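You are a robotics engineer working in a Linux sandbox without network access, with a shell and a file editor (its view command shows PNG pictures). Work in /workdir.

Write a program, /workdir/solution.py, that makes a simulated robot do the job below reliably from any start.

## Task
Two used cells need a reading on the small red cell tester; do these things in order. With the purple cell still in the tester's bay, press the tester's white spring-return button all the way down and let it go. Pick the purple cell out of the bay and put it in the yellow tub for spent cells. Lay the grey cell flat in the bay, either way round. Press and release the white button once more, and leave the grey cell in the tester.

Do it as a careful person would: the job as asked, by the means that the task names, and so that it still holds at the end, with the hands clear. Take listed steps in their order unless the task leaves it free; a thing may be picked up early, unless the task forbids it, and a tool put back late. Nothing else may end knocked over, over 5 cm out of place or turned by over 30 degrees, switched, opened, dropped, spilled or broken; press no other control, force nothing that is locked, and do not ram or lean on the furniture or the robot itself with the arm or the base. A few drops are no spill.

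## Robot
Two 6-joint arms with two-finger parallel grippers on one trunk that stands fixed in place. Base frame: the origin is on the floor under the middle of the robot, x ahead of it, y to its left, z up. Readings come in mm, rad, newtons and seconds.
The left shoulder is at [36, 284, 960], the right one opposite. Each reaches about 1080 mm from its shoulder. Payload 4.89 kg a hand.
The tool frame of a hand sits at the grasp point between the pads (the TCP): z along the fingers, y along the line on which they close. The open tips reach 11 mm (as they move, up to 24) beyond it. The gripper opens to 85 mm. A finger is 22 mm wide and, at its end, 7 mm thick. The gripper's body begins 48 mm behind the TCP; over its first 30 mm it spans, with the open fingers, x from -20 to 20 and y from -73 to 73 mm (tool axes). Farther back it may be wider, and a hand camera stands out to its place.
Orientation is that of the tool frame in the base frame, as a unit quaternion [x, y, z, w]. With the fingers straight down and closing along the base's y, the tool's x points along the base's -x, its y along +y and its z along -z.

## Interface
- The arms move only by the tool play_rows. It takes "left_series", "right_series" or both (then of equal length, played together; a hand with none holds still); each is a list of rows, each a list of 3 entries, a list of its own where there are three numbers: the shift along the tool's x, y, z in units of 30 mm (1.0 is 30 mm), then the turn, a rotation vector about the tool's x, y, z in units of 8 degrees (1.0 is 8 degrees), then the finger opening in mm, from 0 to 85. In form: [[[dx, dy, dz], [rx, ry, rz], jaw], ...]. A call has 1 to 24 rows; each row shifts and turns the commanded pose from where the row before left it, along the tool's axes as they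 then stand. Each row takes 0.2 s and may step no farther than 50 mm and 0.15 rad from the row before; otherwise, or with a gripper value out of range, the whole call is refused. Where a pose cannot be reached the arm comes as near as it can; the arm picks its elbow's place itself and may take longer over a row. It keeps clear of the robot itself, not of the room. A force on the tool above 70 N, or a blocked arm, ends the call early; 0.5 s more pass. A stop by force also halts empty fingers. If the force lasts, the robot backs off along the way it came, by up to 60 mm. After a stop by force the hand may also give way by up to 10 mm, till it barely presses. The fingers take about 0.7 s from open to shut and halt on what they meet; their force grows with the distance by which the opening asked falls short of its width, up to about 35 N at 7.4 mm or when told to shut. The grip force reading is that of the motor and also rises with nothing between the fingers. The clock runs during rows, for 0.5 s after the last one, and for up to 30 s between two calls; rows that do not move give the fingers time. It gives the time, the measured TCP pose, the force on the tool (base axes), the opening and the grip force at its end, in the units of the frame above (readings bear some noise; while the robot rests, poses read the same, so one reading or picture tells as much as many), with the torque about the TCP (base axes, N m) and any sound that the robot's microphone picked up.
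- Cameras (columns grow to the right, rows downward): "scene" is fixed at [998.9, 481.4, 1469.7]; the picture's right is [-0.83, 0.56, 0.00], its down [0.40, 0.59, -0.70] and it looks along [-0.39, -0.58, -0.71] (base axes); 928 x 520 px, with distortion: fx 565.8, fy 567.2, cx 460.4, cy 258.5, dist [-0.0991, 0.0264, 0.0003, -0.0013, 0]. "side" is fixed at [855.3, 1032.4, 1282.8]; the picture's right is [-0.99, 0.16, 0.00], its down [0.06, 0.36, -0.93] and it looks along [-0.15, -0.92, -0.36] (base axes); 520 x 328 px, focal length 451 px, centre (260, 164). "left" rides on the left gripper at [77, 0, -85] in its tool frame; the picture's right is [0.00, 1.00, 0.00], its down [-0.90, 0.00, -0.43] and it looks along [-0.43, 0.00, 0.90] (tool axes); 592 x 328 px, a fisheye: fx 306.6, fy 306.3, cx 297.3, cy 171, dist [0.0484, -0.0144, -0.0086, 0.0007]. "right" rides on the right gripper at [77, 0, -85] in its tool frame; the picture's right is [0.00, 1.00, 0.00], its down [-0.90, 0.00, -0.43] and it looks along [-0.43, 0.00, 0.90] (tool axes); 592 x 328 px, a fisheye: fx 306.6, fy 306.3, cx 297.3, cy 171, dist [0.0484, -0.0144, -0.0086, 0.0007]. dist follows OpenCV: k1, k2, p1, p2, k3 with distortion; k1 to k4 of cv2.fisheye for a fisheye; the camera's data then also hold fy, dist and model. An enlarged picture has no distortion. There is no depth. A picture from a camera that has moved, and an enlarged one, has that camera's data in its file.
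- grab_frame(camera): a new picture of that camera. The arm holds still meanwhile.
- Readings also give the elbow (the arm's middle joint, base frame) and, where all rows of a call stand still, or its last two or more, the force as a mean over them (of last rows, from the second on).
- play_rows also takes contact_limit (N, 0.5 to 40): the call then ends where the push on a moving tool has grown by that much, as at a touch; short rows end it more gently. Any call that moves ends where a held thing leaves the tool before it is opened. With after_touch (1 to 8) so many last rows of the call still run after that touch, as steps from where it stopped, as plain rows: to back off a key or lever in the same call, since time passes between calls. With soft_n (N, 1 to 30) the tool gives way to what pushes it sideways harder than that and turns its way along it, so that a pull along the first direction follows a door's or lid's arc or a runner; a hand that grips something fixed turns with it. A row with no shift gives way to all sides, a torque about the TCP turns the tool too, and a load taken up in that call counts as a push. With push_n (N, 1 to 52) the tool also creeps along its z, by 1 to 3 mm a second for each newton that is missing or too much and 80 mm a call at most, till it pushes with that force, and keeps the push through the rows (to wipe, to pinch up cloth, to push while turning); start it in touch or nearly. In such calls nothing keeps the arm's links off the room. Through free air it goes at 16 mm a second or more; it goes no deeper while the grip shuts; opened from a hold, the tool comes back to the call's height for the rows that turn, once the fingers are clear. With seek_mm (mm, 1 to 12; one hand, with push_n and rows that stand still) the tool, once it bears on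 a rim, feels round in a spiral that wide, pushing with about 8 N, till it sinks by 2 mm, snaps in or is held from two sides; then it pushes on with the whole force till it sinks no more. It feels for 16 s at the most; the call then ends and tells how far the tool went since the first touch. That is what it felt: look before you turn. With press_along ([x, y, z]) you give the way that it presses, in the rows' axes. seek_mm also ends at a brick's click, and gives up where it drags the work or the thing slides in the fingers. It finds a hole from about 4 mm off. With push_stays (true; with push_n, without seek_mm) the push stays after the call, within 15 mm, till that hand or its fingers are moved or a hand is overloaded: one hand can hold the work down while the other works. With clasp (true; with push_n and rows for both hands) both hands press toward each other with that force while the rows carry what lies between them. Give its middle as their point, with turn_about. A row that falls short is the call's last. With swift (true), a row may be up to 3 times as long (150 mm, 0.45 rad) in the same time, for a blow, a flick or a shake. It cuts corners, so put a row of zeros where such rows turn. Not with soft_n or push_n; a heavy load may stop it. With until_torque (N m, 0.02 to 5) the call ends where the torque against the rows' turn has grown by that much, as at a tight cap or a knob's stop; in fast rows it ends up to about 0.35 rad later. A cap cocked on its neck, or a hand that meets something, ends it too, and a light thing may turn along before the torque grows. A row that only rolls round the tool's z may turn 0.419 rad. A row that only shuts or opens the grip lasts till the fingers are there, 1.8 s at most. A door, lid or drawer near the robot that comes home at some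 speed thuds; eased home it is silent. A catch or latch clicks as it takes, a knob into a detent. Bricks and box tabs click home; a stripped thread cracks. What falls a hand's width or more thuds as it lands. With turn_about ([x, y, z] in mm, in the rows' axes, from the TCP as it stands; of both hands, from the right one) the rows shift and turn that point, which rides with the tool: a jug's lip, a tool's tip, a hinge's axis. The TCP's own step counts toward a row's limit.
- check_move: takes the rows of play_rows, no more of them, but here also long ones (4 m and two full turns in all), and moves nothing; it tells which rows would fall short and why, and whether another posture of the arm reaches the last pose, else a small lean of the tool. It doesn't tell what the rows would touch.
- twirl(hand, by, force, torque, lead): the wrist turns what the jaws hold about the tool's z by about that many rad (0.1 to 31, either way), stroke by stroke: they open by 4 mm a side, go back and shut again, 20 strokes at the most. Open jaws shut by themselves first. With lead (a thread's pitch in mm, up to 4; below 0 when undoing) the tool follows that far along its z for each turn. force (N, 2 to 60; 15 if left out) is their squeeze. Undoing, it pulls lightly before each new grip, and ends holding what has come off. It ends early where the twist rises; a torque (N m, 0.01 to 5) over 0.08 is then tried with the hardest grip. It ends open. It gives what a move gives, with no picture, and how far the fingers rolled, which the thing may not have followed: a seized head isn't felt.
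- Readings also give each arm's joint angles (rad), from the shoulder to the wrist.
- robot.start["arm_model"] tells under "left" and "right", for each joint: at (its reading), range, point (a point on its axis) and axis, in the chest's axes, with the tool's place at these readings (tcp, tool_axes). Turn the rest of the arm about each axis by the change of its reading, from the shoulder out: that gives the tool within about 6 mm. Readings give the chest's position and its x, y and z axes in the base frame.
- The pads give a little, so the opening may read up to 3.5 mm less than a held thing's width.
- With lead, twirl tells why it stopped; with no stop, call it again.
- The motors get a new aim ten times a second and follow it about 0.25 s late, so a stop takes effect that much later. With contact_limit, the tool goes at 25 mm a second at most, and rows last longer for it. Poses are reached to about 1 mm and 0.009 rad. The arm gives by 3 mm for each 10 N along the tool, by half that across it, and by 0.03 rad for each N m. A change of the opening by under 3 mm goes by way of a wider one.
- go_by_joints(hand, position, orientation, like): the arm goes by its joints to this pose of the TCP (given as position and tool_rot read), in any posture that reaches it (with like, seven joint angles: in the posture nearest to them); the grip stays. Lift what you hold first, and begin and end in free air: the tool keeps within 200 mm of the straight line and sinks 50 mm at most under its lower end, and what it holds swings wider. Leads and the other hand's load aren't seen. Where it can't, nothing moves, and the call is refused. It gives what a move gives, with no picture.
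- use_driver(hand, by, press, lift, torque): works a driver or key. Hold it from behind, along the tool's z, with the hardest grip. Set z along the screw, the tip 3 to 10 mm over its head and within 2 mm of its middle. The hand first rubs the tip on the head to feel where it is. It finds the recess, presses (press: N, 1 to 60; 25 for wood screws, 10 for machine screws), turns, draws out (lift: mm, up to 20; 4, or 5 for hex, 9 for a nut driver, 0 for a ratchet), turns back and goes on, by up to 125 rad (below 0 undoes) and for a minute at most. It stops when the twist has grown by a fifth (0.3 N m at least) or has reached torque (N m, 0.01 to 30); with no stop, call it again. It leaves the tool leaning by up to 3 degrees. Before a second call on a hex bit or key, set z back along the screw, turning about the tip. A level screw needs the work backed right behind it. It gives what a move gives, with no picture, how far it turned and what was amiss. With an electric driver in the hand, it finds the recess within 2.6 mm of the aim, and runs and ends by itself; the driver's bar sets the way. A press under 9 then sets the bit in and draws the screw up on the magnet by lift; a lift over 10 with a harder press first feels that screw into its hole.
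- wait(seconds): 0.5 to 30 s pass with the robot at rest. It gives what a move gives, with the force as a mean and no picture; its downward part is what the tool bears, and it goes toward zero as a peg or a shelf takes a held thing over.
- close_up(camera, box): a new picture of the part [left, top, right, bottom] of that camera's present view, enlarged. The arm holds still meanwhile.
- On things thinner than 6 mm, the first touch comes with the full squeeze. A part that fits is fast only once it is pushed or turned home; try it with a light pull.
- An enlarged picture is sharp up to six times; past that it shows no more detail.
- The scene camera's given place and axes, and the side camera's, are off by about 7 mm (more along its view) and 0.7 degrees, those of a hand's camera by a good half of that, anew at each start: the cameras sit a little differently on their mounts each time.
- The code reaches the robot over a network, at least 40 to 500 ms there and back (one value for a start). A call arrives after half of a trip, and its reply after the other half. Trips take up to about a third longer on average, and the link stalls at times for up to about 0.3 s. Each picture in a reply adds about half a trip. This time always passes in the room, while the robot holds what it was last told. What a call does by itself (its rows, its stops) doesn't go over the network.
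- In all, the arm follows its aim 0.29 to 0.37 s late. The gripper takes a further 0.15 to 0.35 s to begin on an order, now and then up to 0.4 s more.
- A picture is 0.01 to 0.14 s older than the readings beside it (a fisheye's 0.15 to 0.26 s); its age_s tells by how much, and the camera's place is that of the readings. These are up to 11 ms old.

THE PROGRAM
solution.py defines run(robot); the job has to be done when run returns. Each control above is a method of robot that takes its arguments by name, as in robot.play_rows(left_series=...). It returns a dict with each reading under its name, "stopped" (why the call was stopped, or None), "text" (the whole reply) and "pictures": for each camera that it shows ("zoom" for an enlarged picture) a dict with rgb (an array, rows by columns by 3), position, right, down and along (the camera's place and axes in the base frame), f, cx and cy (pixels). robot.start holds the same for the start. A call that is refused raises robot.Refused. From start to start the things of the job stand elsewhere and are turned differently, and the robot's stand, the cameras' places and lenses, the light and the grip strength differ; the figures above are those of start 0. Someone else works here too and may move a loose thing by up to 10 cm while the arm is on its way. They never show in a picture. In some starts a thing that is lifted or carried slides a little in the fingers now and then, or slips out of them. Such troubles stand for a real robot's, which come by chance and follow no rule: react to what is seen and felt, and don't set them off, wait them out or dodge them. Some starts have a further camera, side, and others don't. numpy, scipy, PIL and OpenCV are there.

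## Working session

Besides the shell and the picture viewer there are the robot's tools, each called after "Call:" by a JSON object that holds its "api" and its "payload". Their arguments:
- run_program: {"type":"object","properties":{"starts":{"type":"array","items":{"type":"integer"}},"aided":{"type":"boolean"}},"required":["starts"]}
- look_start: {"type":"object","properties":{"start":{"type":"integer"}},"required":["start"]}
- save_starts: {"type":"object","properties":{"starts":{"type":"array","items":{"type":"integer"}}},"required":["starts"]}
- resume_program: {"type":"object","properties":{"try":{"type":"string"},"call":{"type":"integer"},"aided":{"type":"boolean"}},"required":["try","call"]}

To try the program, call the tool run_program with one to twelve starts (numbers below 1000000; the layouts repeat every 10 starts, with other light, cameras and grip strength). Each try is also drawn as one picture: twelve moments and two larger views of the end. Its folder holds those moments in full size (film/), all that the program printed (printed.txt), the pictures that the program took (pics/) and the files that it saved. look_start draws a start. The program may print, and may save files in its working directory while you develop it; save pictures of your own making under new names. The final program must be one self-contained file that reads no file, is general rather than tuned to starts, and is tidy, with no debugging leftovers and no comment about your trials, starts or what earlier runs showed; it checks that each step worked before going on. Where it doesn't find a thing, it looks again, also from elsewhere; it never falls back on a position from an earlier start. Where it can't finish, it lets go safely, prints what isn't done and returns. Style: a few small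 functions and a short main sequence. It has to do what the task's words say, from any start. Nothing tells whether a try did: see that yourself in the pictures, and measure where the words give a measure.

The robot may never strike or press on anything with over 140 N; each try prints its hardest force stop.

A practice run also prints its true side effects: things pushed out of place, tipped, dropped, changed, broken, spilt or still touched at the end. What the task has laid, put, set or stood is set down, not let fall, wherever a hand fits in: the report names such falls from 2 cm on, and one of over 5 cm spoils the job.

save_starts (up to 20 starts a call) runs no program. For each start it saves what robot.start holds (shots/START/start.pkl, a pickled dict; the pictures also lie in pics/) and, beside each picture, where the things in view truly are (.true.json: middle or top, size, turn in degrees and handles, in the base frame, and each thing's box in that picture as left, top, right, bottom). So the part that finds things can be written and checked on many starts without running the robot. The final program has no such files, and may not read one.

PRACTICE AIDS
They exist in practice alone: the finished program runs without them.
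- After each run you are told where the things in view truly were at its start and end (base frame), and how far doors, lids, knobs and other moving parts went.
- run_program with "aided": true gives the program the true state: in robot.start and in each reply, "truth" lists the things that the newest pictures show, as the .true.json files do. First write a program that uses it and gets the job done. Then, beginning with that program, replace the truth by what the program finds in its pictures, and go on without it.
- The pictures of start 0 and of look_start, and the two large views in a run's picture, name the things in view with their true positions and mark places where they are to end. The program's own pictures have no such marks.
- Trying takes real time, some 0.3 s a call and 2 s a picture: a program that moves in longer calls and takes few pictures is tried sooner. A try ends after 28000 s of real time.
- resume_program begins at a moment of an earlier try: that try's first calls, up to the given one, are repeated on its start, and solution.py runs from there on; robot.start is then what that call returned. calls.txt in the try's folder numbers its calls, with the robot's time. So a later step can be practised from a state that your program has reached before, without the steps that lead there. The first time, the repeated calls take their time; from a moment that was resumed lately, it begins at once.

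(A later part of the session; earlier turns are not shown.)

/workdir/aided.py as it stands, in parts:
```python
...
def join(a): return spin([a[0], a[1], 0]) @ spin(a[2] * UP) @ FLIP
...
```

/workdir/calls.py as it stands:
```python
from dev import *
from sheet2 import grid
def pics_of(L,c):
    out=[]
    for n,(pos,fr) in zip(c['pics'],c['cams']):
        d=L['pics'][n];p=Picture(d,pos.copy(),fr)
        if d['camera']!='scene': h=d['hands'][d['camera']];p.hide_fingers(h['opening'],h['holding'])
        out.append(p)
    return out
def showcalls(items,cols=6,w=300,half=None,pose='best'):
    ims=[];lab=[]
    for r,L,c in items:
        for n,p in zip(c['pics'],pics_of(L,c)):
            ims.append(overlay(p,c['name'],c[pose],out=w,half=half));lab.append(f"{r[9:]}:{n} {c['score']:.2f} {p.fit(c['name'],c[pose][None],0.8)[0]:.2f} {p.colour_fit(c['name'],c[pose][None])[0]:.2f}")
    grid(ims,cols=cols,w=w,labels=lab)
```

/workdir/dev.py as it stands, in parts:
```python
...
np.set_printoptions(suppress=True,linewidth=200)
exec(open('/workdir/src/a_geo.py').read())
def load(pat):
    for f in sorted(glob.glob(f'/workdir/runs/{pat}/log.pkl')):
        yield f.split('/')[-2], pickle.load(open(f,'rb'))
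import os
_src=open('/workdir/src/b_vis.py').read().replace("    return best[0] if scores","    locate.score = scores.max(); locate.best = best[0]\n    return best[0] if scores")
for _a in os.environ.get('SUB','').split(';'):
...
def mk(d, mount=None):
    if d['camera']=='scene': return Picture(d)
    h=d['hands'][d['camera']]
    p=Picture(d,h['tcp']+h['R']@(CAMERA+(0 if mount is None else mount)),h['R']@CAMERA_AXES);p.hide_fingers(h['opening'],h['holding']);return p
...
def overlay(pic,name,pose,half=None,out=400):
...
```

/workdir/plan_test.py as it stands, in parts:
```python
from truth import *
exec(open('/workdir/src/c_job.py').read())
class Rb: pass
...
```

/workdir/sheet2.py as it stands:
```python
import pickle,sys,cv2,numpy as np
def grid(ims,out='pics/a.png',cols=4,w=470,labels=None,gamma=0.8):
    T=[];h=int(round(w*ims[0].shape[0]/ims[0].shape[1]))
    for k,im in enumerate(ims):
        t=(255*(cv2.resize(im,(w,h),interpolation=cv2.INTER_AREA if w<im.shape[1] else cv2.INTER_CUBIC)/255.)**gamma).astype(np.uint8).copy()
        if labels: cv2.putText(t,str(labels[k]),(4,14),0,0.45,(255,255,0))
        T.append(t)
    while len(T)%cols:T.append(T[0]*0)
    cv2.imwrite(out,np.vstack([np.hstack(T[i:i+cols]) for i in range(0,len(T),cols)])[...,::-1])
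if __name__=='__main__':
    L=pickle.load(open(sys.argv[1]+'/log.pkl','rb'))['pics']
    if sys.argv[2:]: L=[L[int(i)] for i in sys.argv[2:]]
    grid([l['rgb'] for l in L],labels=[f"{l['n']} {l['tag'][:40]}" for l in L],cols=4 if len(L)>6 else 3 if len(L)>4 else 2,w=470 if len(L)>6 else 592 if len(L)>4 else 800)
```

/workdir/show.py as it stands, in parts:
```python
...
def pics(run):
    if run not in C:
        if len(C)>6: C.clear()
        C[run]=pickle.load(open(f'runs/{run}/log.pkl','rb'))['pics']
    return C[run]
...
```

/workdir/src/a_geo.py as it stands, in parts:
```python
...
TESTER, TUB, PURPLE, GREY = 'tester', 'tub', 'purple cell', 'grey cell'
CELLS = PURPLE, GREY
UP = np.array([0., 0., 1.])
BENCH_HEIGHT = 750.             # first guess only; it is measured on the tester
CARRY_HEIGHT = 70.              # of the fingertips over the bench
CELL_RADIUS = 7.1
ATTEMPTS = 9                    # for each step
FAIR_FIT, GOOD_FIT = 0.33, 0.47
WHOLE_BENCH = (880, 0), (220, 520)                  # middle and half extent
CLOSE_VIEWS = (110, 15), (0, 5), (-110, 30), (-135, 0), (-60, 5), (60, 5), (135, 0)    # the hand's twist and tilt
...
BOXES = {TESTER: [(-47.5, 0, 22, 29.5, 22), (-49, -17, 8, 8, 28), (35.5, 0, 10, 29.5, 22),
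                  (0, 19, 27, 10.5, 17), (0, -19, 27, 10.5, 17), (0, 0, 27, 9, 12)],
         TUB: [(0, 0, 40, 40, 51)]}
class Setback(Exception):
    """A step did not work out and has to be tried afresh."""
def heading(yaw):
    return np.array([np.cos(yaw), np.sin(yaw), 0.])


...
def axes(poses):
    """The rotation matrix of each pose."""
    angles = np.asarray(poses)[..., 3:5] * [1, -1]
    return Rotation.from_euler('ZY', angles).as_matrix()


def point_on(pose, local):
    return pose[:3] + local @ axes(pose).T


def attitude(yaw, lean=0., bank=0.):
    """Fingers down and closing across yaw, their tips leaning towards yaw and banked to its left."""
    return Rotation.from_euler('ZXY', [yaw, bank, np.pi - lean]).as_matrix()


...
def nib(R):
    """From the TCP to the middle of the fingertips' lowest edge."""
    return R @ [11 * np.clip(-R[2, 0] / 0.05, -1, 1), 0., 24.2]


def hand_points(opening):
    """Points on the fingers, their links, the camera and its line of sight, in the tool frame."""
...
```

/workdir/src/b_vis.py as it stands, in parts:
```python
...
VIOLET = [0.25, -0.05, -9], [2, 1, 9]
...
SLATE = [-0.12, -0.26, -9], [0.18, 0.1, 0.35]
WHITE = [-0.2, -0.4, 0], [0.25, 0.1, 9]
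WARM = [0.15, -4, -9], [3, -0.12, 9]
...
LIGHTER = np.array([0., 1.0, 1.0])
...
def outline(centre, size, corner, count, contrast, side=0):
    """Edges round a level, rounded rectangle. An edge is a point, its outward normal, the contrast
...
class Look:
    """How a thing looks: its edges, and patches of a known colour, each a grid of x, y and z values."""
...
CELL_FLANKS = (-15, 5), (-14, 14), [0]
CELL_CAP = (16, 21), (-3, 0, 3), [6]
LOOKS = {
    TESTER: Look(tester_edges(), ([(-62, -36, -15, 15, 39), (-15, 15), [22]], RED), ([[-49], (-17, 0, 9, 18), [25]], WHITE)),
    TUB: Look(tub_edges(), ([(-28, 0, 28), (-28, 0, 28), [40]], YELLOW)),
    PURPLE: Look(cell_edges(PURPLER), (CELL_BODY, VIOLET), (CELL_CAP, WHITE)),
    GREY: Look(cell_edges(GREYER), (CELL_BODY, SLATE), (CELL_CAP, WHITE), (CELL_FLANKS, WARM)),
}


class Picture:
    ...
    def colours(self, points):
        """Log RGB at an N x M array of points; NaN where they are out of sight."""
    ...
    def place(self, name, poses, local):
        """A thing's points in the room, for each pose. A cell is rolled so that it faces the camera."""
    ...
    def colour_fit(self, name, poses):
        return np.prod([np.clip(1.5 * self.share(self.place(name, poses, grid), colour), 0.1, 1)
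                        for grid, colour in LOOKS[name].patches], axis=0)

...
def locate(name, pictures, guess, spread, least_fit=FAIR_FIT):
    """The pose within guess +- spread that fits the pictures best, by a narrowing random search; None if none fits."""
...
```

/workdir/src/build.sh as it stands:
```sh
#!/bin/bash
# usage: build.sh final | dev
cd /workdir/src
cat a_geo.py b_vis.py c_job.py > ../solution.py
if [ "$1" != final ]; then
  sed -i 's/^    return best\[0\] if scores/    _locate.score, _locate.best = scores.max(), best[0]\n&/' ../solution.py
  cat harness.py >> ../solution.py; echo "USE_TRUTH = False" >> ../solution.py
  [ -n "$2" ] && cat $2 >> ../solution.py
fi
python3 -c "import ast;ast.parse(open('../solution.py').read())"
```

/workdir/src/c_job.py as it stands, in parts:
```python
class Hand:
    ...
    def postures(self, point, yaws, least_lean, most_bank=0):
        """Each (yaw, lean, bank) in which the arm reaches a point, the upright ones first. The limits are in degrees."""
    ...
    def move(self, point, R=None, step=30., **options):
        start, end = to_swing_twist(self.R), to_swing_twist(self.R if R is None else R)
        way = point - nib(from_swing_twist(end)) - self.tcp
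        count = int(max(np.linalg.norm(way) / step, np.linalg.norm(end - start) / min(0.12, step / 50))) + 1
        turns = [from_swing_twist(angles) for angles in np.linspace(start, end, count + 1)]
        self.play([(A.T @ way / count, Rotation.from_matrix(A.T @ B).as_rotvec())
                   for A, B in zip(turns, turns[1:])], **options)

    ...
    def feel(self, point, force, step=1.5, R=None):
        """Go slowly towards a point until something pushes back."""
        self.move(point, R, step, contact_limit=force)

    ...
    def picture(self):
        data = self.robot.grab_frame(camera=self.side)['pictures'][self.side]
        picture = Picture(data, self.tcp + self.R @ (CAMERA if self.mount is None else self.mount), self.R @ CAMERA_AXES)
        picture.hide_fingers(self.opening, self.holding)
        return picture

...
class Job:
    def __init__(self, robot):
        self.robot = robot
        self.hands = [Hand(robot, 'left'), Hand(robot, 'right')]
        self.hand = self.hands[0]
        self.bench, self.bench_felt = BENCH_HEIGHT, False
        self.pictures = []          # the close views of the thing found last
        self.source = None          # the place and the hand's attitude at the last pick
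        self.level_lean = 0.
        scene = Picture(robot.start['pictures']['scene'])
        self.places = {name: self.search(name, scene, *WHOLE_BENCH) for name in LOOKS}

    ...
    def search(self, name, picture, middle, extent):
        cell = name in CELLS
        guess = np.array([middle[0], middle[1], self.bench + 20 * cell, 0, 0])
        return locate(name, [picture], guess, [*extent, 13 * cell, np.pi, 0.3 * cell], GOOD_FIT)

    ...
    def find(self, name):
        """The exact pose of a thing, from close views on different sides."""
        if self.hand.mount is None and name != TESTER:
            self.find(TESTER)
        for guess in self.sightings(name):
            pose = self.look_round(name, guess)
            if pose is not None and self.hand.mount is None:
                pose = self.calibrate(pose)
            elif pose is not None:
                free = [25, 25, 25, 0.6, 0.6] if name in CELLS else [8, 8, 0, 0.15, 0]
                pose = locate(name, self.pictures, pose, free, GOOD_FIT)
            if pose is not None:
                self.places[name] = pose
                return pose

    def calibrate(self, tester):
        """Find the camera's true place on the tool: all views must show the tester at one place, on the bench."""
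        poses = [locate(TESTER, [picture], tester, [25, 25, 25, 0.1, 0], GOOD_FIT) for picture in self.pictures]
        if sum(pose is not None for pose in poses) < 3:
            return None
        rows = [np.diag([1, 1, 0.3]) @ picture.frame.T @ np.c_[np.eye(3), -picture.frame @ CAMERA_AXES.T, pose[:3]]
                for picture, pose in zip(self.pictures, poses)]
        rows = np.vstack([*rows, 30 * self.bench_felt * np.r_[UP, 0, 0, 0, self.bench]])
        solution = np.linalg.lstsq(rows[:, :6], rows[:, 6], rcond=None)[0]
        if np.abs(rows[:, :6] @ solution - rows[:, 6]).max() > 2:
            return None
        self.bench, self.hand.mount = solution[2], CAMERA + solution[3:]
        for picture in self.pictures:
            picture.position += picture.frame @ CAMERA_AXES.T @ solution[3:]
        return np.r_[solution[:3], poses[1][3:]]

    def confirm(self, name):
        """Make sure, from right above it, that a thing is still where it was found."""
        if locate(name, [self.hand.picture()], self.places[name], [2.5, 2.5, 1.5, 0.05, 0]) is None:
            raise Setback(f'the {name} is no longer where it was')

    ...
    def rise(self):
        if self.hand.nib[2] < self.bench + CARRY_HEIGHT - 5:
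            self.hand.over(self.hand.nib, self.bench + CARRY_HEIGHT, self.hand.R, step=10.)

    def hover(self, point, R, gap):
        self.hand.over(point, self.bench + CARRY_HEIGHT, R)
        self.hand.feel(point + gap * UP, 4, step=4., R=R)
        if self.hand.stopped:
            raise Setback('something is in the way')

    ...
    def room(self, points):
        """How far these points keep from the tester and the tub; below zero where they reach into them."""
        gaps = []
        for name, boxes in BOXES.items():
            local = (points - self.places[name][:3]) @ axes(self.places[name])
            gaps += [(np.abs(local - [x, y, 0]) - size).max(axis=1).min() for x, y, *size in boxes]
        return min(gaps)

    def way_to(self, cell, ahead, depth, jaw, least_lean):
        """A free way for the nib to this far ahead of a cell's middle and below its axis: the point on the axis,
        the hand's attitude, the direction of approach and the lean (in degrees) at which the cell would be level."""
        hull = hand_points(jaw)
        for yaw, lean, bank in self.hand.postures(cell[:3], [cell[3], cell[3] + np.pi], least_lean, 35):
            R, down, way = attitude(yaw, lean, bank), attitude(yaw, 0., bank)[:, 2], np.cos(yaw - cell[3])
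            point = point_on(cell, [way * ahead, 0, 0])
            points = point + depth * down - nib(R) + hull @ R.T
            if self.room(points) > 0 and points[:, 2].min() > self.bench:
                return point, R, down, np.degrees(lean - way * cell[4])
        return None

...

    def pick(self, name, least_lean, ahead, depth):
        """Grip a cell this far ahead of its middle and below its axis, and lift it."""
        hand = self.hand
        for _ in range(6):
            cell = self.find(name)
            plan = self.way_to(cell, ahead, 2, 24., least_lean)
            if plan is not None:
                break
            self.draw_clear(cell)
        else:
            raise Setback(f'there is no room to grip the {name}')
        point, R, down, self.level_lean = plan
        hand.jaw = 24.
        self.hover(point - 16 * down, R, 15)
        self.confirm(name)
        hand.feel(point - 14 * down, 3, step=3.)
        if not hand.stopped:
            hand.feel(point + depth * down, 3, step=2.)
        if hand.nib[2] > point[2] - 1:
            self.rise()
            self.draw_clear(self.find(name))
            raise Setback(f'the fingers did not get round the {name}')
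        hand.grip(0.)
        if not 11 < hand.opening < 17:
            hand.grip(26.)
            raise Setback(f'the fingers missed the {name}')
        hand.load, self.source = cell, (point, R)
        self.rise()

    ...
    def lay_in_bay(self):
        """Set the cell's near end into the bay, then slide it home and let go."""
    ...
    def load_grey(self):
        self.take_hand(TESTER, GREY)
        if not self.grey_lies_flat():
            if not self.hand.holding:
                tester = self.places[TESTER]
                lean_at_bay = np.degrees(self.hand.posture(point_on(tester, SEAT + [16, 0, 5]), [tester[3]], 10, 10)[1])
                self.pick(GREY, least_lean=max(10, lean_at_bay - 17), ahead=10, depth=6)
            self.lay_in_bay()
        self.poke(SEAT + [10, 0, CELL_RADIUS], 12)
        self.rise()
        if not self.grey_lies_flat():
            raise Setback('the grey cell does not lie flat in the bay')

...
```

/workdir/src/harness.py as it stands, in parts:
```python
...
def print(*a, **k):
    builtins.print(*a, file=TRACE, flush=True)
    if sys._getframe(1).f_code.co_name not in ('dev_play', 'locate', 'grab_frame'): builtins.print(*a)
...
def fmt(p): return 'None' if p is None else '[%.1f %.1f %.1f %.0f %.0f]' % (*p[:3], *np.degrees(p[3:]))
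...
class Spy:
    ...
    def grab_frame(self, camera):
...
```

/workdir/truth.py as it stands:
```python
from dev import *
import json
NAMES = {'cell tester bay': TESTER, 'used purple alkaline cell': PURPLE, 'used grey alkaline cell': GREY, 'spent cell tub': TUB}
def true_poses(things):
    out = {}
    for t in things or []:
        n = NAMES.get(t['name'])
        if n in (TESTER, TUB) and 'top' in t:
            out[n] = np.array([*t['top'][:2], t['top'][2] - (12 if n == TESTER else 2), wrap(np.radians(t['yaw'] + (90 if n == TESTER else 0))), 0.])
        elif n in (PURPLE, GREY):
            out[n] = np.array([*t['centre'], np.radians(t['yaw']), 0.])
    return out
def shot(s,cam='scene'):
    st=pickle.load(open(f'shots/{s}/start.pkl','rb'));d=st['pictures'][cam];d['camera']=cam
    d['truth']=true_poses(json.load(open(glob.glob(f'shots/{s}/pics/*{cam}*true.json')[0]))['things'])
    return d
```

View /workdir/pics/a.png

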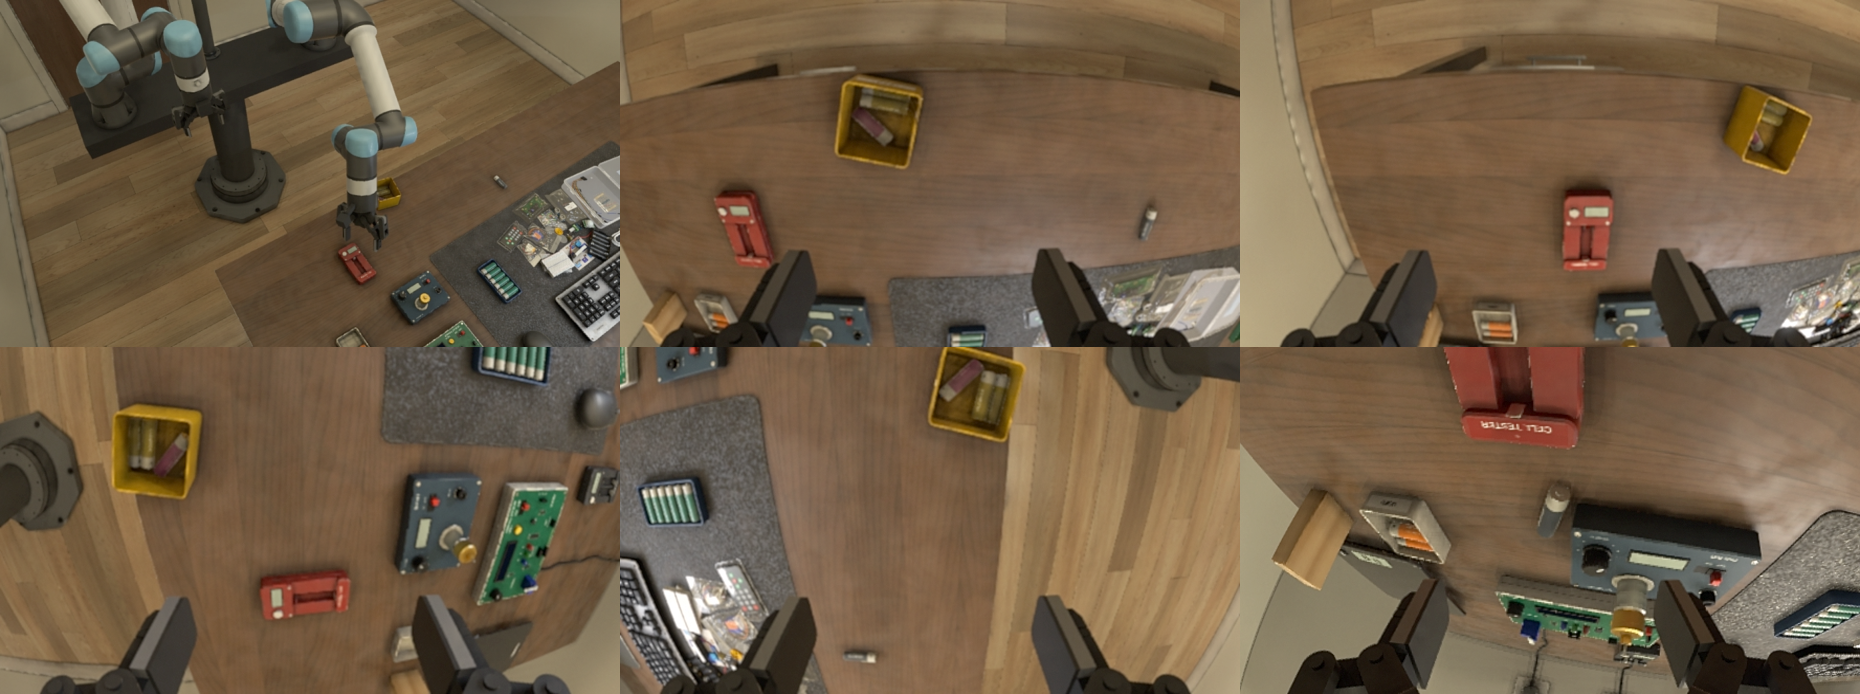

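```bash
cd /workdir; cp -r src /tmp/src_v3; python3 - <<'E'
import re
def sub(f,a,b):
    s=open(f).read(); assert s.count(a)==1,(a,s.count(a)); open(f,'w').write(s.replace(a,b))
sub('src/a_geo.py',"CELLS = PURPLE, GREY\n","CELLS = PURPLE, GREY\nON_END = {cell: f'upright {cell}' for cell in CELLS}\n")
sub('src/a_geo.py',"(220, 520) ","(220, 750) ")
sub('src/b_vis.py',"CELL_CAP = (16, 21), (-3, 0, 3), [6]\n","""CELL_CAP = (16, 21), (-3, 0, 3), [6]
UPRIGHT_BODY = [0], [0], (12, 15, 18, 21, 24)
UPRIGHT_TOP = (-3, 3), (-3, 3), [50]
UPRIGHT_RIM = outline([0, 0, 50], [2 * CELL_RADIUS] * 2, CELL_RADIUS, 24, LIGHTER)
""")
sub('src/b_vis.py',"(CELL_FLANKS, WARM)),\n","""(CELL_FLANKS, WARM)),
    ON_END[PURPLE]: Look(UPRIGHT_RIM, (UPRIGHT_BODY, VIOLET), (UPRIGHT_TOP, WHITE)),
    ON_END[GREY]: Look(UPRIGHT_RIM, (UPRIGHT_BODY, SLATE), (UPRIGHT_TOP, WHITE)),
""")
E
cat > /tmp/v3.py <<'E'
import sys; sys.path.insert(0,'/workdir')
from calls import *
for r,L in load('019_start6[78]'):
    seen=0; pics=[]
    for c in L['calls']:
        t=c['truth']
        if c['name'] in CELLS and t is not None and c['tag'].startswith(('look_round','sight')) and (abs(t[2]-775)<1 and abs(t[4]-np.pi/2)<.02) and seen<16:
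            seen+=1; P=pics_of(L,c); name=ON_END[c['name']]
            g=np.r_[c['guess'][:2],750,0,0]
            sp=[220,750] if c['spread'][1]>200 else [130,130]
            p=locate(name,P,g,[*sp,0,np.pi,0],0)
            tp=np.r_[t[:2],750,0,0][None]
            tint=P[0].colours(P[0].place(name,tp,np.array([[0,0,18.],[3,3,50]])))[0]@np.float32([[1, 0, 0], [-1, -1, 1], [0, 1, 0]])
            print(r[-2:],c['pics'],c['tag'][:5],fmt(t)[:18],f'{fmt(p)} {locate.score:.2f}',P[0].colour_fit(name,p[None]).round(2),tint.round(2).ravel())
            if locate.score>.47 and c['tag'][0]=='l':pics+=P
            tt=t
    p=locate(name,pics[:3],np.r_[tt[:2]+[8,-8],750,0,0],[25,25,25,0,0],0);print('  3:',fmt(p),locate.score)
E
OMP_NUM_THREADS=1 python3 /tmp/v3.py
```

```text
67 [18] look_ [959.0 92.0 775.0  [959.3 92.8 750.0 177.8 0.0] 0.88 [1.] [ 0.98  0.54 -0.82  0.06 -0.2   1.02]
67 [19] look_ [959.0 92.0 775.0  [958.8 92.2 750.0 -180.0 0.0] 0.94 [1.] [ 1.03  0.28 -1.38  0.05 -0.19  1.03]
67 [20] look_ [959.0 92.0 775.0  [958.3 91.2 750.0 48.8 0.0] 0.94 [1.] [ 0.8  -0.04 -1.   -0.   -0.02  1.25]
67 [21] look_ [959.0 92.0 775.0  [960.8 90.2 750.0 28.8 0.0] 0.64 [0.9] [ 0.22 -0.23  0.2   0.05 -0.18  1.11]
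67 [22] look_ [959.0 92.0 775.0  [959.0 92.0 750.0 64.1 0.0] 0.95 [1.] [ 0.86  0.11 -1.09  0.   -0.07  1.27]
67 [23] look_ [959.0 92.0 775.0  [959.0 92.6 750.0 180.0 0.0] 0.92 [1.] [ 1.04  0.41 -1.27  0.06 -0.2   0.95]
67 [24] look_ [959.0 92.0 775.0  [959.9 92.4 750.0 -91.0 0.0] 0.86 [1.] [ 0.39  0.1   0.19  0.06 -0.2   0.99]
67 [25] sight [959.0 92.0 775.0  [914.9 73.5 750.0 97.5 0.0] 0.08 [0.1] [ 0.04 -0.02 -0.39 -0.04 -0.05 -0.4 ]
67 [26] sight [959.0 92.0 775.0  [897.6 49.1 750.0 -63.9 0.0] 0.08 [0.1] [nan nan nan nan nan nan]
67 [27] sight [959.0 92.0 775.0  [824.4 -158.4 750.0 -33.8 0.0] 0.08 [0.1] [nan nan nan nan nan nan]
67 [28] sight [959.0 92.0 775.0  [959.1 94.3 750.0 -82.3 0.0] 0.87 [1.] [ 0.96  0.48 -0.84  0.06 -0.19  0.99]
67 [29] look_ [959.0 92.0 775.0  [959.3 92.7 750.0 -81.8 0.0] 0.89 [1.] [ 1.    0.55 -0.76  0.06 -0.19  1.03]
67 [30] look_ [959.0 92.0 775.0  [958.6 91.8 750.0 -164.4 0.0] 0.94 [1.] [ 1.02  0.25 -1.36  0.06 -0.18  1.04]
67 [31] look_ [959.0 92.0 775.0  [958.7 91.8 750.0 -102.4 0.0] 0.97 [1.] [ 0.85  0.07 -1.   -0.   -0.03  1.24]
67 [32] sight [959.0 92.0 775.0  [1075.0 150.6 750.0 -61.6 0.0] 0.07 [0.1] [nan nan nan nan nan nan]
67 [36] look_ [959.0 92.0 775.0  [959.5 92.7 750.0 96.8 0.0] 0.88 [1.] [ 1.    0.55 -0.76  0.06 -0.19  1.04]
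  3: [959.3 92.1 749.2 0.0 0.0] 0.8926844570371838
68 [85] look_ [977.0 -137.0 775. [1072.8 44.4 750.0 -178.6 0.0] 0.65 [1.] [nan nan nan nan nan nan]
68 [86] look_ [977.0 -137.0 775. [975.8 -135.1 750.0 -10.1 0.0] 0.92 [1.] [ 0.09 -0.1  -0.61  0.05 -0.26  0.81]
68 [87] look_ [977.0 -137.0 775. [977.3 -137.4 750.0 -117.7 0.0] 0.98 [1.] [ 0.08 -0.15 -0.12  0.01 -0.2   1.05]
68 [88] look_ [977.0 -137.0 775. [978.0 -136.7 750.0 32.0 0.0] 0.90 [1.] [ 0.02 -0.11  0.43  0.02 -0.22  1.  ]
68 [89] look_ [977.0 -137.0 775. [977.2 -137.3 750.0 -81.0 0.0] 0.96 [1.] [ 0.06 -0.14 -0.21  0.04 -0.25  0.96]
68 [90] look_ [977.0 -137.0 775. [977.3 -137.9 750.0 117.9 0.0] 0.95 [1.] [ 0.13 -0.23 -0.92 -0.02 -0.03  1.13]
68 [91] look_ [977.0 -137.0 775. [977.5 -137.6 750.0 146.6 0.0] 0.98 [1.] [ 0.1  -0.27 -0.18 -0.03 -0.1   1.16]
68 [92] sight [977.0 -137.0 775. [990.4 -141.2 750.0 -121.6 0.0] 0.87 [1.] [ 0.29 -0.39 -0.57  0.28 -0.39 -0.55]
68 [93] look_ [977.0 -137.0 775. [977.3 -138.3 750.0 73.4 0.0] 0.97 [1.] [ 0.12 -0.22 -0.81 -0.02 -0.06  1.2 ]
68 [94] look_ [977.0 -137.0 775. [977.3 -137.4 750.0 35.9 0.0] 0.96 [1.] [ 0.14 -0.16 -0.95  0.03 -0.22  1.02]
68 [95] look_ [977.0 -137.0 775. [977.3 -137.8 750.0 104.7 0.0] 0.97 [1.] [ 0.09 -0.15 -0.46  0.01 -0.2   1.03]
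68 [96] sight [977.0 -137.0 775. [1098.8 -167.7 750.0 -179.7 0.0] 0.22 [0.3] [nan nan nan nan nan nan]
68 [97] sight [977.0 -137.0 775. [1061.8 68.9 750.0 55.5 0.0] 0.69 [1.] [nan nan nan nan nan nan]
68 [98] sight [977.0 -137.0 775. [977.4 -138.2 750.0 2.2 0.0] 0.96 [1.] [ 0.16 -0.25 -0.81  0.01 -0.03  1.03]
68 [99] sight [977.0 -137.0 775. [1095.0 -139.4 750.0 -177.8 0.0] 0.38 [1.] [nan nan nan nan nan nan]
68 [103] look_ [977.0 -137.0 775. [977.3 -138.0 750.0 74.0 0.0] 0.96 [1.] [ 0.12 -0.24 -0.85 -0.01 -0.03  1.17]
  3: [978.6 -137.8 747.1 0.0 0.0] 0.6219319873385959
```

```bash
cd /workdir; cat > /tmp/v4.py <<'E'
import sys; sys.path.insert(0,'/workdir')
from calls import *
from multiprocessing import Pool
def one(j):
    tag,d=j;p=mk(d);o=[]
    for n in CELLS:
        b=locate(ON_END[n],[p],np.array([950,0,750,0,0.]),[150,400,0,np.pi,0],0)
        if b is not None:o.append((n,locate.score,tag,b,overlay(p,ON_END[n],b,out=200,half=50)))
    return o
J=[((r[-2:],d['n']),d) for r,L in load('019_start6[0-69]') for d in L['pics'][1::9]]
R=sum(Pool(2).map(one,J,1),[])
ims=[];lab=[]
for n in CELLS:
    Q=sorted([r for r in R if r[0]==n],key=lambda r:-r[1])[:8]
    print(n,len(J),[(round(q[1],2),q[2],q[3][:2].round()) for q in Q]); ims+=[q[4] for q in Q]; lab+=['%.2f'%q[1] for q in Q]
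grid(ims,cols=8,w=200,labels=lab)
E
OMP_NUM_THREADS=1 python3 /tmp/v4.py
```

```text
purple cell 91 [(np.float64(0.72), ('63', 1), array([954.,  -7.])), (np.float64(0.71), ('64', 1), array([959.,  -6.])), (np.float64(0.69), ('69', 1), array([908.,  -3.])), (np.float64(0.69), ('65', 1), array([958.,  -2.])), (np.float64(0.66), ('66', 1), array([909.,  45.])), (np.float64(0.51), ('61', 19), array([914., 201.])), (np.float64(0.44), ('69', 37), array([898., 248.])), (np.float64(0.33), ('66', 28), array([831., 375.]))]
grey cell 91 [(np.float64(0.9), ('60', 100), array([928., -90.])), (np.float64(0.82), ('63', 46), array([1068.,   79.])), (np.float64(0.81), ('63', 109), array([1068.,   79.])), (np.float64(0.81), ('69', 19), array([1010.,  109.])), (np.float64(0.74), ('69', 64), array([1023.,   75.])), (np.float64(0.73), ('63', 82), array([1085.,   82.])), (np.float64(0.73), ('66', 82), array([917.,  56.])), (np.float64(0.71), ('66', 55), array([922.,  43.]))]
```

View /workdir/pics/a.png

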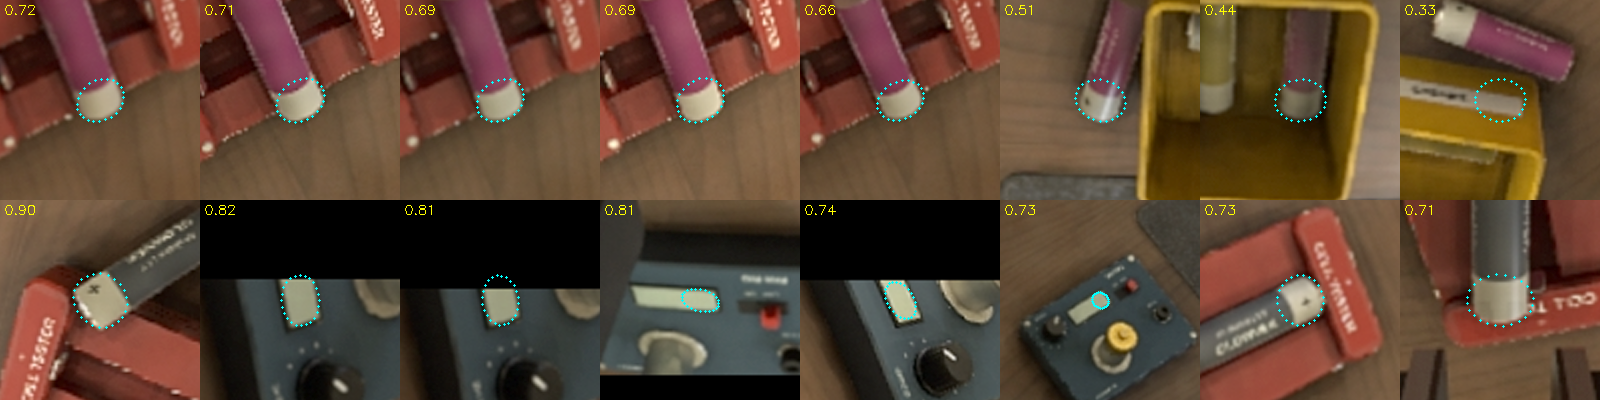

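```bash
cd /workdir; python3 - <<'E'
def sub(f,a,b):
    s=open(f).read(); assert s.count(a)==1,(a,s.count(a)); open(f,'w').write(s.replace(a,b))
sub('src/b_vis.py',"UPRIGHT_RIM =","UPRIGHT_FLANKS = (-13, 13), (-13, 13), [45]\nUPRIGHT_RIM =")
sub('src/b_vis.py',"(UPRIGHT_BODY, SLATE), (UPRIGHT_TOP, WHITE))","(UPRIGHT_BODY, SLATE), (UPRIGHT_TOP, WHITE), (UPRIGHT_FLANKS, WARM))")
E
OMP_NUM_THREADS=1 python3 /tmp/v4.py | tail -1; OMP_NUM_THREADS=1 python3 /tmp/v3.py | tail -17 | cut -c1-90
```

```text
grey cell 91 [(np.float64(0.9), ('60', 100), array([928., -90.])), (np.float64(0.73), ('66', 82), array([917.,  56.])), (np.float64(0.71), ('66', 55), array([922.,  43.])), (np.float64(0.65), ('69', 64), array([919.,   8.])), (np.float64(0.58), ('63', 82), array([874., 128.])), (np.float64(0.58), ('64', 109), array([1032.,   11.])), (np.float64(0.54), ('60', 82), array([ 827., -339.])), (np.float64(0.53), ('61', 64), array([ 879., -216.]))]
68 [85] look_ [977.0 -137.0 775. [918.6 -4.5 750.0 -63.0 0.0] 0.21 [0.38] [nan nan nan nan
68 [86] look_ [977.0 -137.0 775. [975.9 -135.1 750.0 -25.3 0.0] 0.92 [1.] [ 0.09 -0.1  -0.
68 [87] look_ [977.0 -137.0 775. [977.3 -137.4 750.0 -117.7 0.0] 0.98 [1.] [ 0.08 -0.15 -0
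68 [88] look_ [977.0 -137.0 775. [978.0 -136.7 750.0 32.0 0.0] 0.90 [1.] [ 0.02 -0.11  0.4
68 [89] look_ [977.0 -137.0 775. [977.2 -137.3 750.0 -81.0 0.0] 0.96 [1.] [ 0.06 -0.14 -0.
68 [90] look_ [977.0 -137.0 775. [977.3 -137.9 750.0 117.9 0.0] 0.95 [1.] [ 0.13 -0.23 -0.
68 [91] look_ [977.0 -137.0 775. [977.5 -137.6 750.0 146.6 0.0] 0.98 [1.] [ 0.1  -0.27 -0.
68 [92] sight [977.0 -137.0 775. [990.3 -141.1 750.0 -47.8 0.0] 0.87 [1.] [ 0.29 -0.39 -0.
68 [93] look_ [977.0 -137.0 775. [977.3 -138.3 750.0 73.4 0.0] 0.97 [1.] [ 0.12 -0.22 -0.8
68 [94] look_ [977.0 -137.0 775. [977.3 -137.4 750.0 35.9 0.0] 0.96 [1.] [ 0.14 -0.16 -0.9
68 [95] look_ [977.0 -137.0 775. [977.3 -137.8 750.0 104.7 0.0] 0.97 [1.] [ 0.09 -0.15 -0.
68 [96] sight [977.0 -137.0 775. [1099.0 -167.7 750.0 -180.0 0.0] 0.22 [0.3] [nan nan nan 
68 [97] sight [977.0 -137.0 775. [745.5 -7.0 750.0 -3.7 0.0] 0.28 [1.] [nan nan nan nan na
68 [98] sight [977.0 -137.0 775. [977.4 -138.2 750.0 -180.0 0.0] 0.96 [1.] [ 0.16 -0.25 -0
68 [99] sight [977.0 -137.0 775. [1095.5 -140.0 750.0 -7.8 0.0] 0.36 [1.] [nan nan nan nan
68 [103] look_ [977.0 -137.0 775. [977.3 -138.0 750.0 74.0 0.0] 0.96 [1.] [ 0.12 -0.24 -0.
  3: [978.0 -137.1 748.0 0.0 0.0] 0.90021104282803
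```

```bash
cd /workdir; cat > /tmp/v5.py <<'E'
import sys; sys.path.insert(0,'/workdir')
from calls import *
for r,L in load('01[5-9]_start*'):
    out=[]
    for c in L['calls']:
        if c['name']==GREY and c['tag'].startswith('offset_in_bay') and c['pose'] is not None:
            seat=c['guess']-[0,0,4,0,0];o=c['pose']-seat
            out.append('%s%s t%.0f s%.2f'%(o[:3].round(1),np.degrees([np.sin(o[3]),o[4]]).round(1),c['truth'][2],c['score']))
    if out:print(r[4:],' | '.join(dict.fromkeys(out[-3:])))
E
python3 /tmp/v5.py | sed 's/  */ /g'
```

```text
start50 [ 0. -0. 1.2][ 0. -0.] t769 s0.79 | [-0.1 -0.2 1.1][ 0.1 -0. ] t769 s0.77
start53 [-0.2 -0.2 0.3][-0.1 -1.1] t769 s0.73 | [-0.3 -0.3 0.6][-0.4 -0.9] t769 s0.70
start41 [-0.8 -0.6 2.7][-0.2 2.7] t771 s0.78 | [-0.4 -0.4 0.9][ 0. -0.6] t769 s0.76 | [-0.5 -0.5 1.5][ 0. -2.] t769 s0.76
start42 [-0.1 0.1 1.1][-0.3 1.1] t769 s0.79 | [0. 0.2 0.9][-0.3 0.9] t769 s0.79
start45 [-0.1 0.2 -0.1][ 0.5 -0.3] t769 s0.77 | [ 0.1 0.2 -0.5][ 0.9 -0.3] t769 s0.77
start46 [-0.5 -0.1 1.3][-0.1 -1.9] t769 s0.78 | [-0.4 -0.2 0.8][-0.6 -2.2] t769 s0.78
start47 [-0.8 -0.2 1.3][-0.1 -1.5] t769 s0.71 | [-0.3 -0.3 0.5][-0.3 -1.1] t769 s0.71
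start48 [0.3 0.6 0.1][0. 0.3] t769 s0.79 | [0.1 0.5 0.6][-0.2 0.4] t769 s0.79
start49 [-0.3 0.4 0.8][ 0.1 -0.4] t769 s0.80 | [-0.3 0.5 1.2][ 0.6 -1. ] t769 s0.79
start60 [-0.5 -0.4 1.4][ 0.2 -0.8] t769 s0.81 | [-0.4 -0.4 1.2][ 0.1 -0.6] t769 s0.80
start61 [-0.2 0.2 2. ][ 0.7 -0.9] t770 s0.72 | [-0.6 0.2 1.6][ 0.7 -1.2] t769 s0.73 | [-0.5 0.4 1.4][ 0.3 -0.9] t769 s0.74
start66 [ 2. -3.7 6.2][-12.1 12.9] t775 s0.81 | [-0.7 0.7 1.5][ 0.8 -1.3] t769 s0.74 | [-0.2 0.6 0.9][ 0.8 -0.7] t769 s0.78
start69 [ 0.2 -0.6 0.7][-0.3 -0.2] t769 s0.82 | [ 0.4 -0.6 0.9][-0. -0.4] t769 s0.81
```

```bash
cd /workdir; python3 - <<'E'
def sub(f,a,b):
    s=open(f).read(); assert s.count(a)==1,(a,s.count(a)); open(f,'w').write(s.replace(a,b))
J='src/c_job.py'
sub('src/a_geo.py',"ATTEMPTS = 9 ","ATTEMPTS = 12")
sub(J,"""        self.level_lean = 0.
""","""        self.level_lean = 0.        # the hand's lean, in degrees, at which the held cell is level
        self.doubted = np.zeros(3)  # the last place that a look from above did not confirm
""")
sub(J,"for name in LOOKS}","for name in (TESTER, TUB, PURPLE, GREY)}")
sub(J,"np.pi, 0.3 * cell], GOOD_FIT)","np.pi, 0.6 * cell], GOOD_FIT)")
sub(J,"free = [25, 25, 25, 0.6, 0.6] if name in CELLS else [8, 8, 0, 0.15, 0]","free = [8, 8, 0, 0.15, 0] if name in BOXES else [25, 25, 25, 0.6, 0.6 * (name in CELLS)]")
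sub(J,"""    def calibrate(self, tester):""","""    def find_cell(self, name):
        \"\"\"The exact pose of a cell, whether it lies or stands on its end.\"\"\"
        try:
            return self.find(name)
        except Setback:
            self.places[ON_END[name]] = self.places[name]
            return self.find(ON_END[name]) + [0, 0, 25, 0, np.pi / 2]

    def calibrate(self, tester):""")
sub(J,"""        \"\"\"Make sure, from right above it, that a thing is still where it was found.\"\"\"
        if locate(name, [self.hand.picture()], self.places[name], [2.5, 2.5, 1.5, 0.05, 0]) is None:
            raise""","""        \"\"\"Make sure, from right above it, that a thing is still where it was found; finding it there anew also does.\"\"\"
        pose = self.places[name]
        seen = locate(name, [self.hand.picture()], pose, [2.5, 2.5, 1.5, 0.05, 0])
        if seen is None and np.linalg.norm(pose[:3] - self.doubted) > 3:
            self.doubted = pose[:3]
            raise""")
s=open(J).read()
a=s.index("    def way_to(");b=s.index("    def pick(")
s=s[:a]+'''    def way_to(self, cell, twists, ahead, depth, jaw, least_lean):
        """A free way for the nib to this far ahead of a cell's middle and below its axis: the point on the axis,
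        the hand's attitude, the direction of approach and the lean at which the cell would be level."""
        hull = hand_points(jaw)
        for yaw, lean, bank in self.hand.postures(cell[:3], cell[3] + np.radians(twists), least_lean, 35):
            R, down, way = attitude(yaw, lean, bank), attitude(yaw, 0., bank)[:, 2], np.cos(yaw - cell[3])
            point = point_on(cell, [way * ahead, 0, 0])
            points = point + depth * down - nib(R) + hull @ R.T
            if self.room(points) > 0 and points[:, 2].min() > self.bench:
                return point, R, down, np.degrees(lean - way * cell[4])
        return None

    def way_out(self, cell):
        """The direction in which a cell gains room and nears a free spot in line with the tester."""
        spots = [np.array([self.places[TESTER][0] - 60, cell[1] + aside, self.bench])
                 for aside in sorted(range(-300, 301, 20), key=abs)]
        goal = next(spot for spot in spots if self.room(spot[None]) > 50) - cell[:3]
        ground = point_on(cell, np.outer([-22, -11, 0, 11, 22], [1, 0, 0])) * [1, 1, 0] + self.bench * UP
        return max((heading(yaw) for yaw in np.radians(range(0, 360, 10))),
                   key=lambda way: min(self.room(ground + 25 * way), 30) + 15 * way @ goal / np.linalg.norm(goal))

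    def draw_clear(self, cell):
        """Roll, draw or tip a cell under the shut fingertips to where it can be gripped."""
        hand, axis, away = self.hand, axes(cell)[:, 0], self.way_out(cell)
        handle = np.r_[point_on(cell, [np.clip(14 * away @ axis + 40 * axis[2], -18, 18), 0, 0]), cell[3:]]
        plan = (self.way_to(handle, (0, 180), 0, -CELL_RADIUS, 0., 5)
                or self.way_to(handle, range(0, 360, 15), 0, -CELL_RADIUS, 0., 1))
        if plan is None:
            raise Setback('the cell lies where the fingers cannot get at it')
        point, R, down, _ = plan
        hand.jaw = 0.
        self.hover(point - 17 * down, R, 0)
        hand.feel(point - 4 * down, 2, step=1.)
        stroke = (14 + 16 * abs(axis[2])) * away + 16 * (away @ axis) * axis * [1, 1, 0]
        hand.move(hand.nib + stroke, step=2., push_n=4, press_along=(R.T @ down).tolist())
        self.rise()

'''+s[b:]
open(J,'w').write(s)
sub(J,"""            cell = self.find(name)
            plan = self.way_to(cell, ahead, 2, 24., least_lean)
            if plan is not None:
""","""            cell = self.find_cell(name)
            plan = abs(cell[4]) < 0.4 and self.way_to(cell, (0, 180), ahead, 2, 24., least_lean)
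            if plan:
""")
sub(J,"self.draw_clear(self.find(name))","self.draw_clear(self.find_cell(name))")
sub(J,"""            self.lay_in_bay()
""","""            self.lay_in_bay()
            self.find(TESTER)
""")
E
cat plan_test.py | head -40; for s in 62 64 65 67 68; do echo $s; grep -n "forced drop" runs/019_start$s/trace.txt | tail -1; grep -A1 "forced drop" runs/019_start$s/trace.txt | tail -1 | cut -c1-40; done; head -5 runs/019_start62/calls.txt
```

```text
from truth import *
exec(open('/workdir/src/c_job.py').read())
class Rb: pass
for s in range(10):
    r=Rb();r.start=pickle.load(open(f'shots/{s}/start.pkl','rb'));r.start.setdefault('stopped',None)
    Job.search=lambda *a:None
    j=Job(r);j.places=shot(s)['truth'];j.places[PURPLE][2]=775.6
    o=[]
    for h in j.hands:
        j.hand=h
        for n,a in((PURPLE,(-3,2,24.,25)),(GREY,(10,2,24.,10))):
            t=time.time();p=j.way_to(j.places[n],*a)
            o.append(f"{h.side[0]}{n[0]} "+('None      ' if p is None else '%2.0f b%3.0f %+4.0f'%(p[3],np.degrees(np.arccos(-p[2][2])),np.degrees(to_swing_twist(p[1])[2])))+' sl%4.0f'%h.slack(j.places[n][:3],attitude(0.)))
    print(s,' | '.join(o),'%.2f'%(time.time()-t))
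62
55:forced drop put_in_tub 7 of 12
 121.6 r over<hover<put_in_tub<bin_purpl
64
178:forced drop lay_in_bay 5 of 6
 399.6 r over<hover<lay_in_bay<load_grey
65
136:forced drop lay_in_bay 1 of 3
 338.7 l over<hover<lay_in_bay<load_grey
67
54:forced drop put_in_tub 0 of 18
 125.5 l over<hover<put_in_tub<bin_purpl
68
271:forced drop lay_in_bay 3 of 3
 613.4 r over<hover<lay_in_bay<load_grey
1 10.2 s play_rows
2 14.9 s play_rows
3 15.0 s grab_frame
4 20.3 s play_rows
5 20.4 s grab_frame
```

```bash
cd /workdir; cat > exp_resume.py <<'E'
_jinit, _reading = Job.__init__, Job.take_reading
def res_init(self, robot):
    global START
    s0 = pickle.load(open('/workdir/shots/0/start.pkl', 'rb')) if False else None
    r = robot._r.grab_frame(camera='scene'); w = robot._r.wait(seconds=0.5)
    st = {**w, **{k: v for k, v in robot.start.items() if k in ('arm_model', 'chest position')}, 'pictures': r['pictures'], 'truth': r.get('truth')}
    st.setdefault('arm_model', {'left': {'point': [[36, 284, 0]]}, 'right': {'point': [[36, -284, 0]]}}); st.setdefault('chest position', [0, 0, 960.])
    robot.start = START = st
    _jinit(self, robot)
    self.hand = min(self.hands, key=lambda h: h.nib[2]); self.hand.home = np.array([560., -280 * self.hand.sign, 1020]); self.skip = True
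def res_reading(self, name):
    if name != PURPLE: _reading(self, name)
Job.__init__, Job.take_reading = res_init, res_reading
E
src/build.sh dev ../exp_resume.py; python3 -c "
import pickle;s=pickle.load(open('shots/0/start.pkl','rb'));print(s['arm_model']['left']['point'][0])"
for p in "62 121.6" "64 399.6" "65 338.7" "67 125.5" "68 696.5"; do set -- $p; echo $1; awk -v t=$2 '$2>=t-0.1{print; if(++n==4)exit}' runs/019_start$1/calls.txt; done
```

```text
[60.0, 420.0, 0.0]
62
41 121.6 s play_rows
42 124.3 s play_rows
43 126.2 s play_rows
44 130.2 s play_rows
64
138 399.6 s play_rows
139 402.0 s play_rows
140 404.0 s play_rows
141 408.8 s play_rows
65
105 338.7 s play_rows
106 340.5 s play_rows
107 342.7 s play_rows
108 347.7 s play_rows
67
40 125.5 s play_rows
41 127.1 s play_rows
42 129.1 s play_rows
43 131.9 s play_rows
68
249 696.5 s play_rows
250 698.8 s play_rows
251 703.6 s play_rows
252 703.7 s grab_frame
```

```bash
cd /workdir; sed -i 's/\[\[36, 284, 0\]\]/[[60, 420, 0]]/; s/\[\[36, -284, 0\]\]/[[60, -420, 0]]/' exp_resume.py; src/build.sh dev ../exp_resume.py
```

```text
(no output)
```

Call:
{"api": "resume_program", "payload": {"try": "019_start67", "call": 42, "aided": true}}

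```text
start 67: the program ran to its end; ended at 709 s after 197 calls; force stops 0; side effects: none; picture: runs/020_start67/film.png
truly, at the start (base frame, mm): cell tester test button middle [913.0, 33.0, 773.0], slid to -0.0 (shut 0.0, open 2.0); used purple alkaline cell middle [962.0, 50.0, 776.0], turned -90.0 degrees; spent cell tub top [918.0, 274.0, 752.0], turned -161.0 degrees; used grey alkaline cell middle [835.0, -155.0, 757.0], turned -74.0 degrees; cell tester bay top [962.0, 50.0, 762.0], turned -90.0 degrees; spent cell tub middle [918.0, 274.0, 775.0], turned -161.0 degrees; spent alkaline cell middle [910.0, 298.0, 759.0], turned -161.0 degrees; spent alkaline cell middle [915.0, 282.0, 759.0], turned -161.0 degrees
truly, at the end (base frame, mm): cell tester test button middle [910.0, 33.0, 773.0], slid to -0.0 (shut 0.0, open 2.0); used purple alkaline cell middle [929.0, 248.0, 759.0], turned 19.0 degrees; spent cell tub top [918.0, 274.0, 752.0], turned -161.0 degrees; used grey alkaline cell middle [959.0, 50.0, 769.0], turned 0.0 degrees; cell tester bay top [959.0, 50.0, 762.0], turned -90.0 degrees
truly, parts that move: cell tester test button slides from 0 (shut) to 2 (open) mm: -0 at the start, -0 to 2.3 on the way, -0 at the end; speed knob turns from 0 (shut) to 270 (open) degrees: 0 at the start, 0 to 0 on the way, 0 at the end; fan rig shaft turns from 0 (shut) to 360 (open) degrees: 0 at the start, 0 to 0 on the way, 0 at the end; fan rig switch slides from 0 (shut) to 8 (open) mm: 0 at the start, 0 to 0 on the way, 0 at the end; test button slides from 0 (shut) to 2 (open) mm: -0 at the start, -0 to -0 on the way, -0 at the end; contact leaf slides from 0 (shut) to 3 (open) mm: -0 at the start, -0 to 1.5 on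 the way, 0.9 at the end; remote right key slides from 0 (shut) to 0 (open) mm: -0 at the start, -0 to -0 on the way, -0 at the end; trainer switch slides from 0 (shut) to 8 (open) mm: 0 at the start, 0 to 0 on the way, 0 at the end
Setback: the grey cell is no longer where it was
Setback: the cell slipped out of the fingers
Setback: the cell slipped out of the fingers
Setback: the cell slipped out of the fingers
Done.
```

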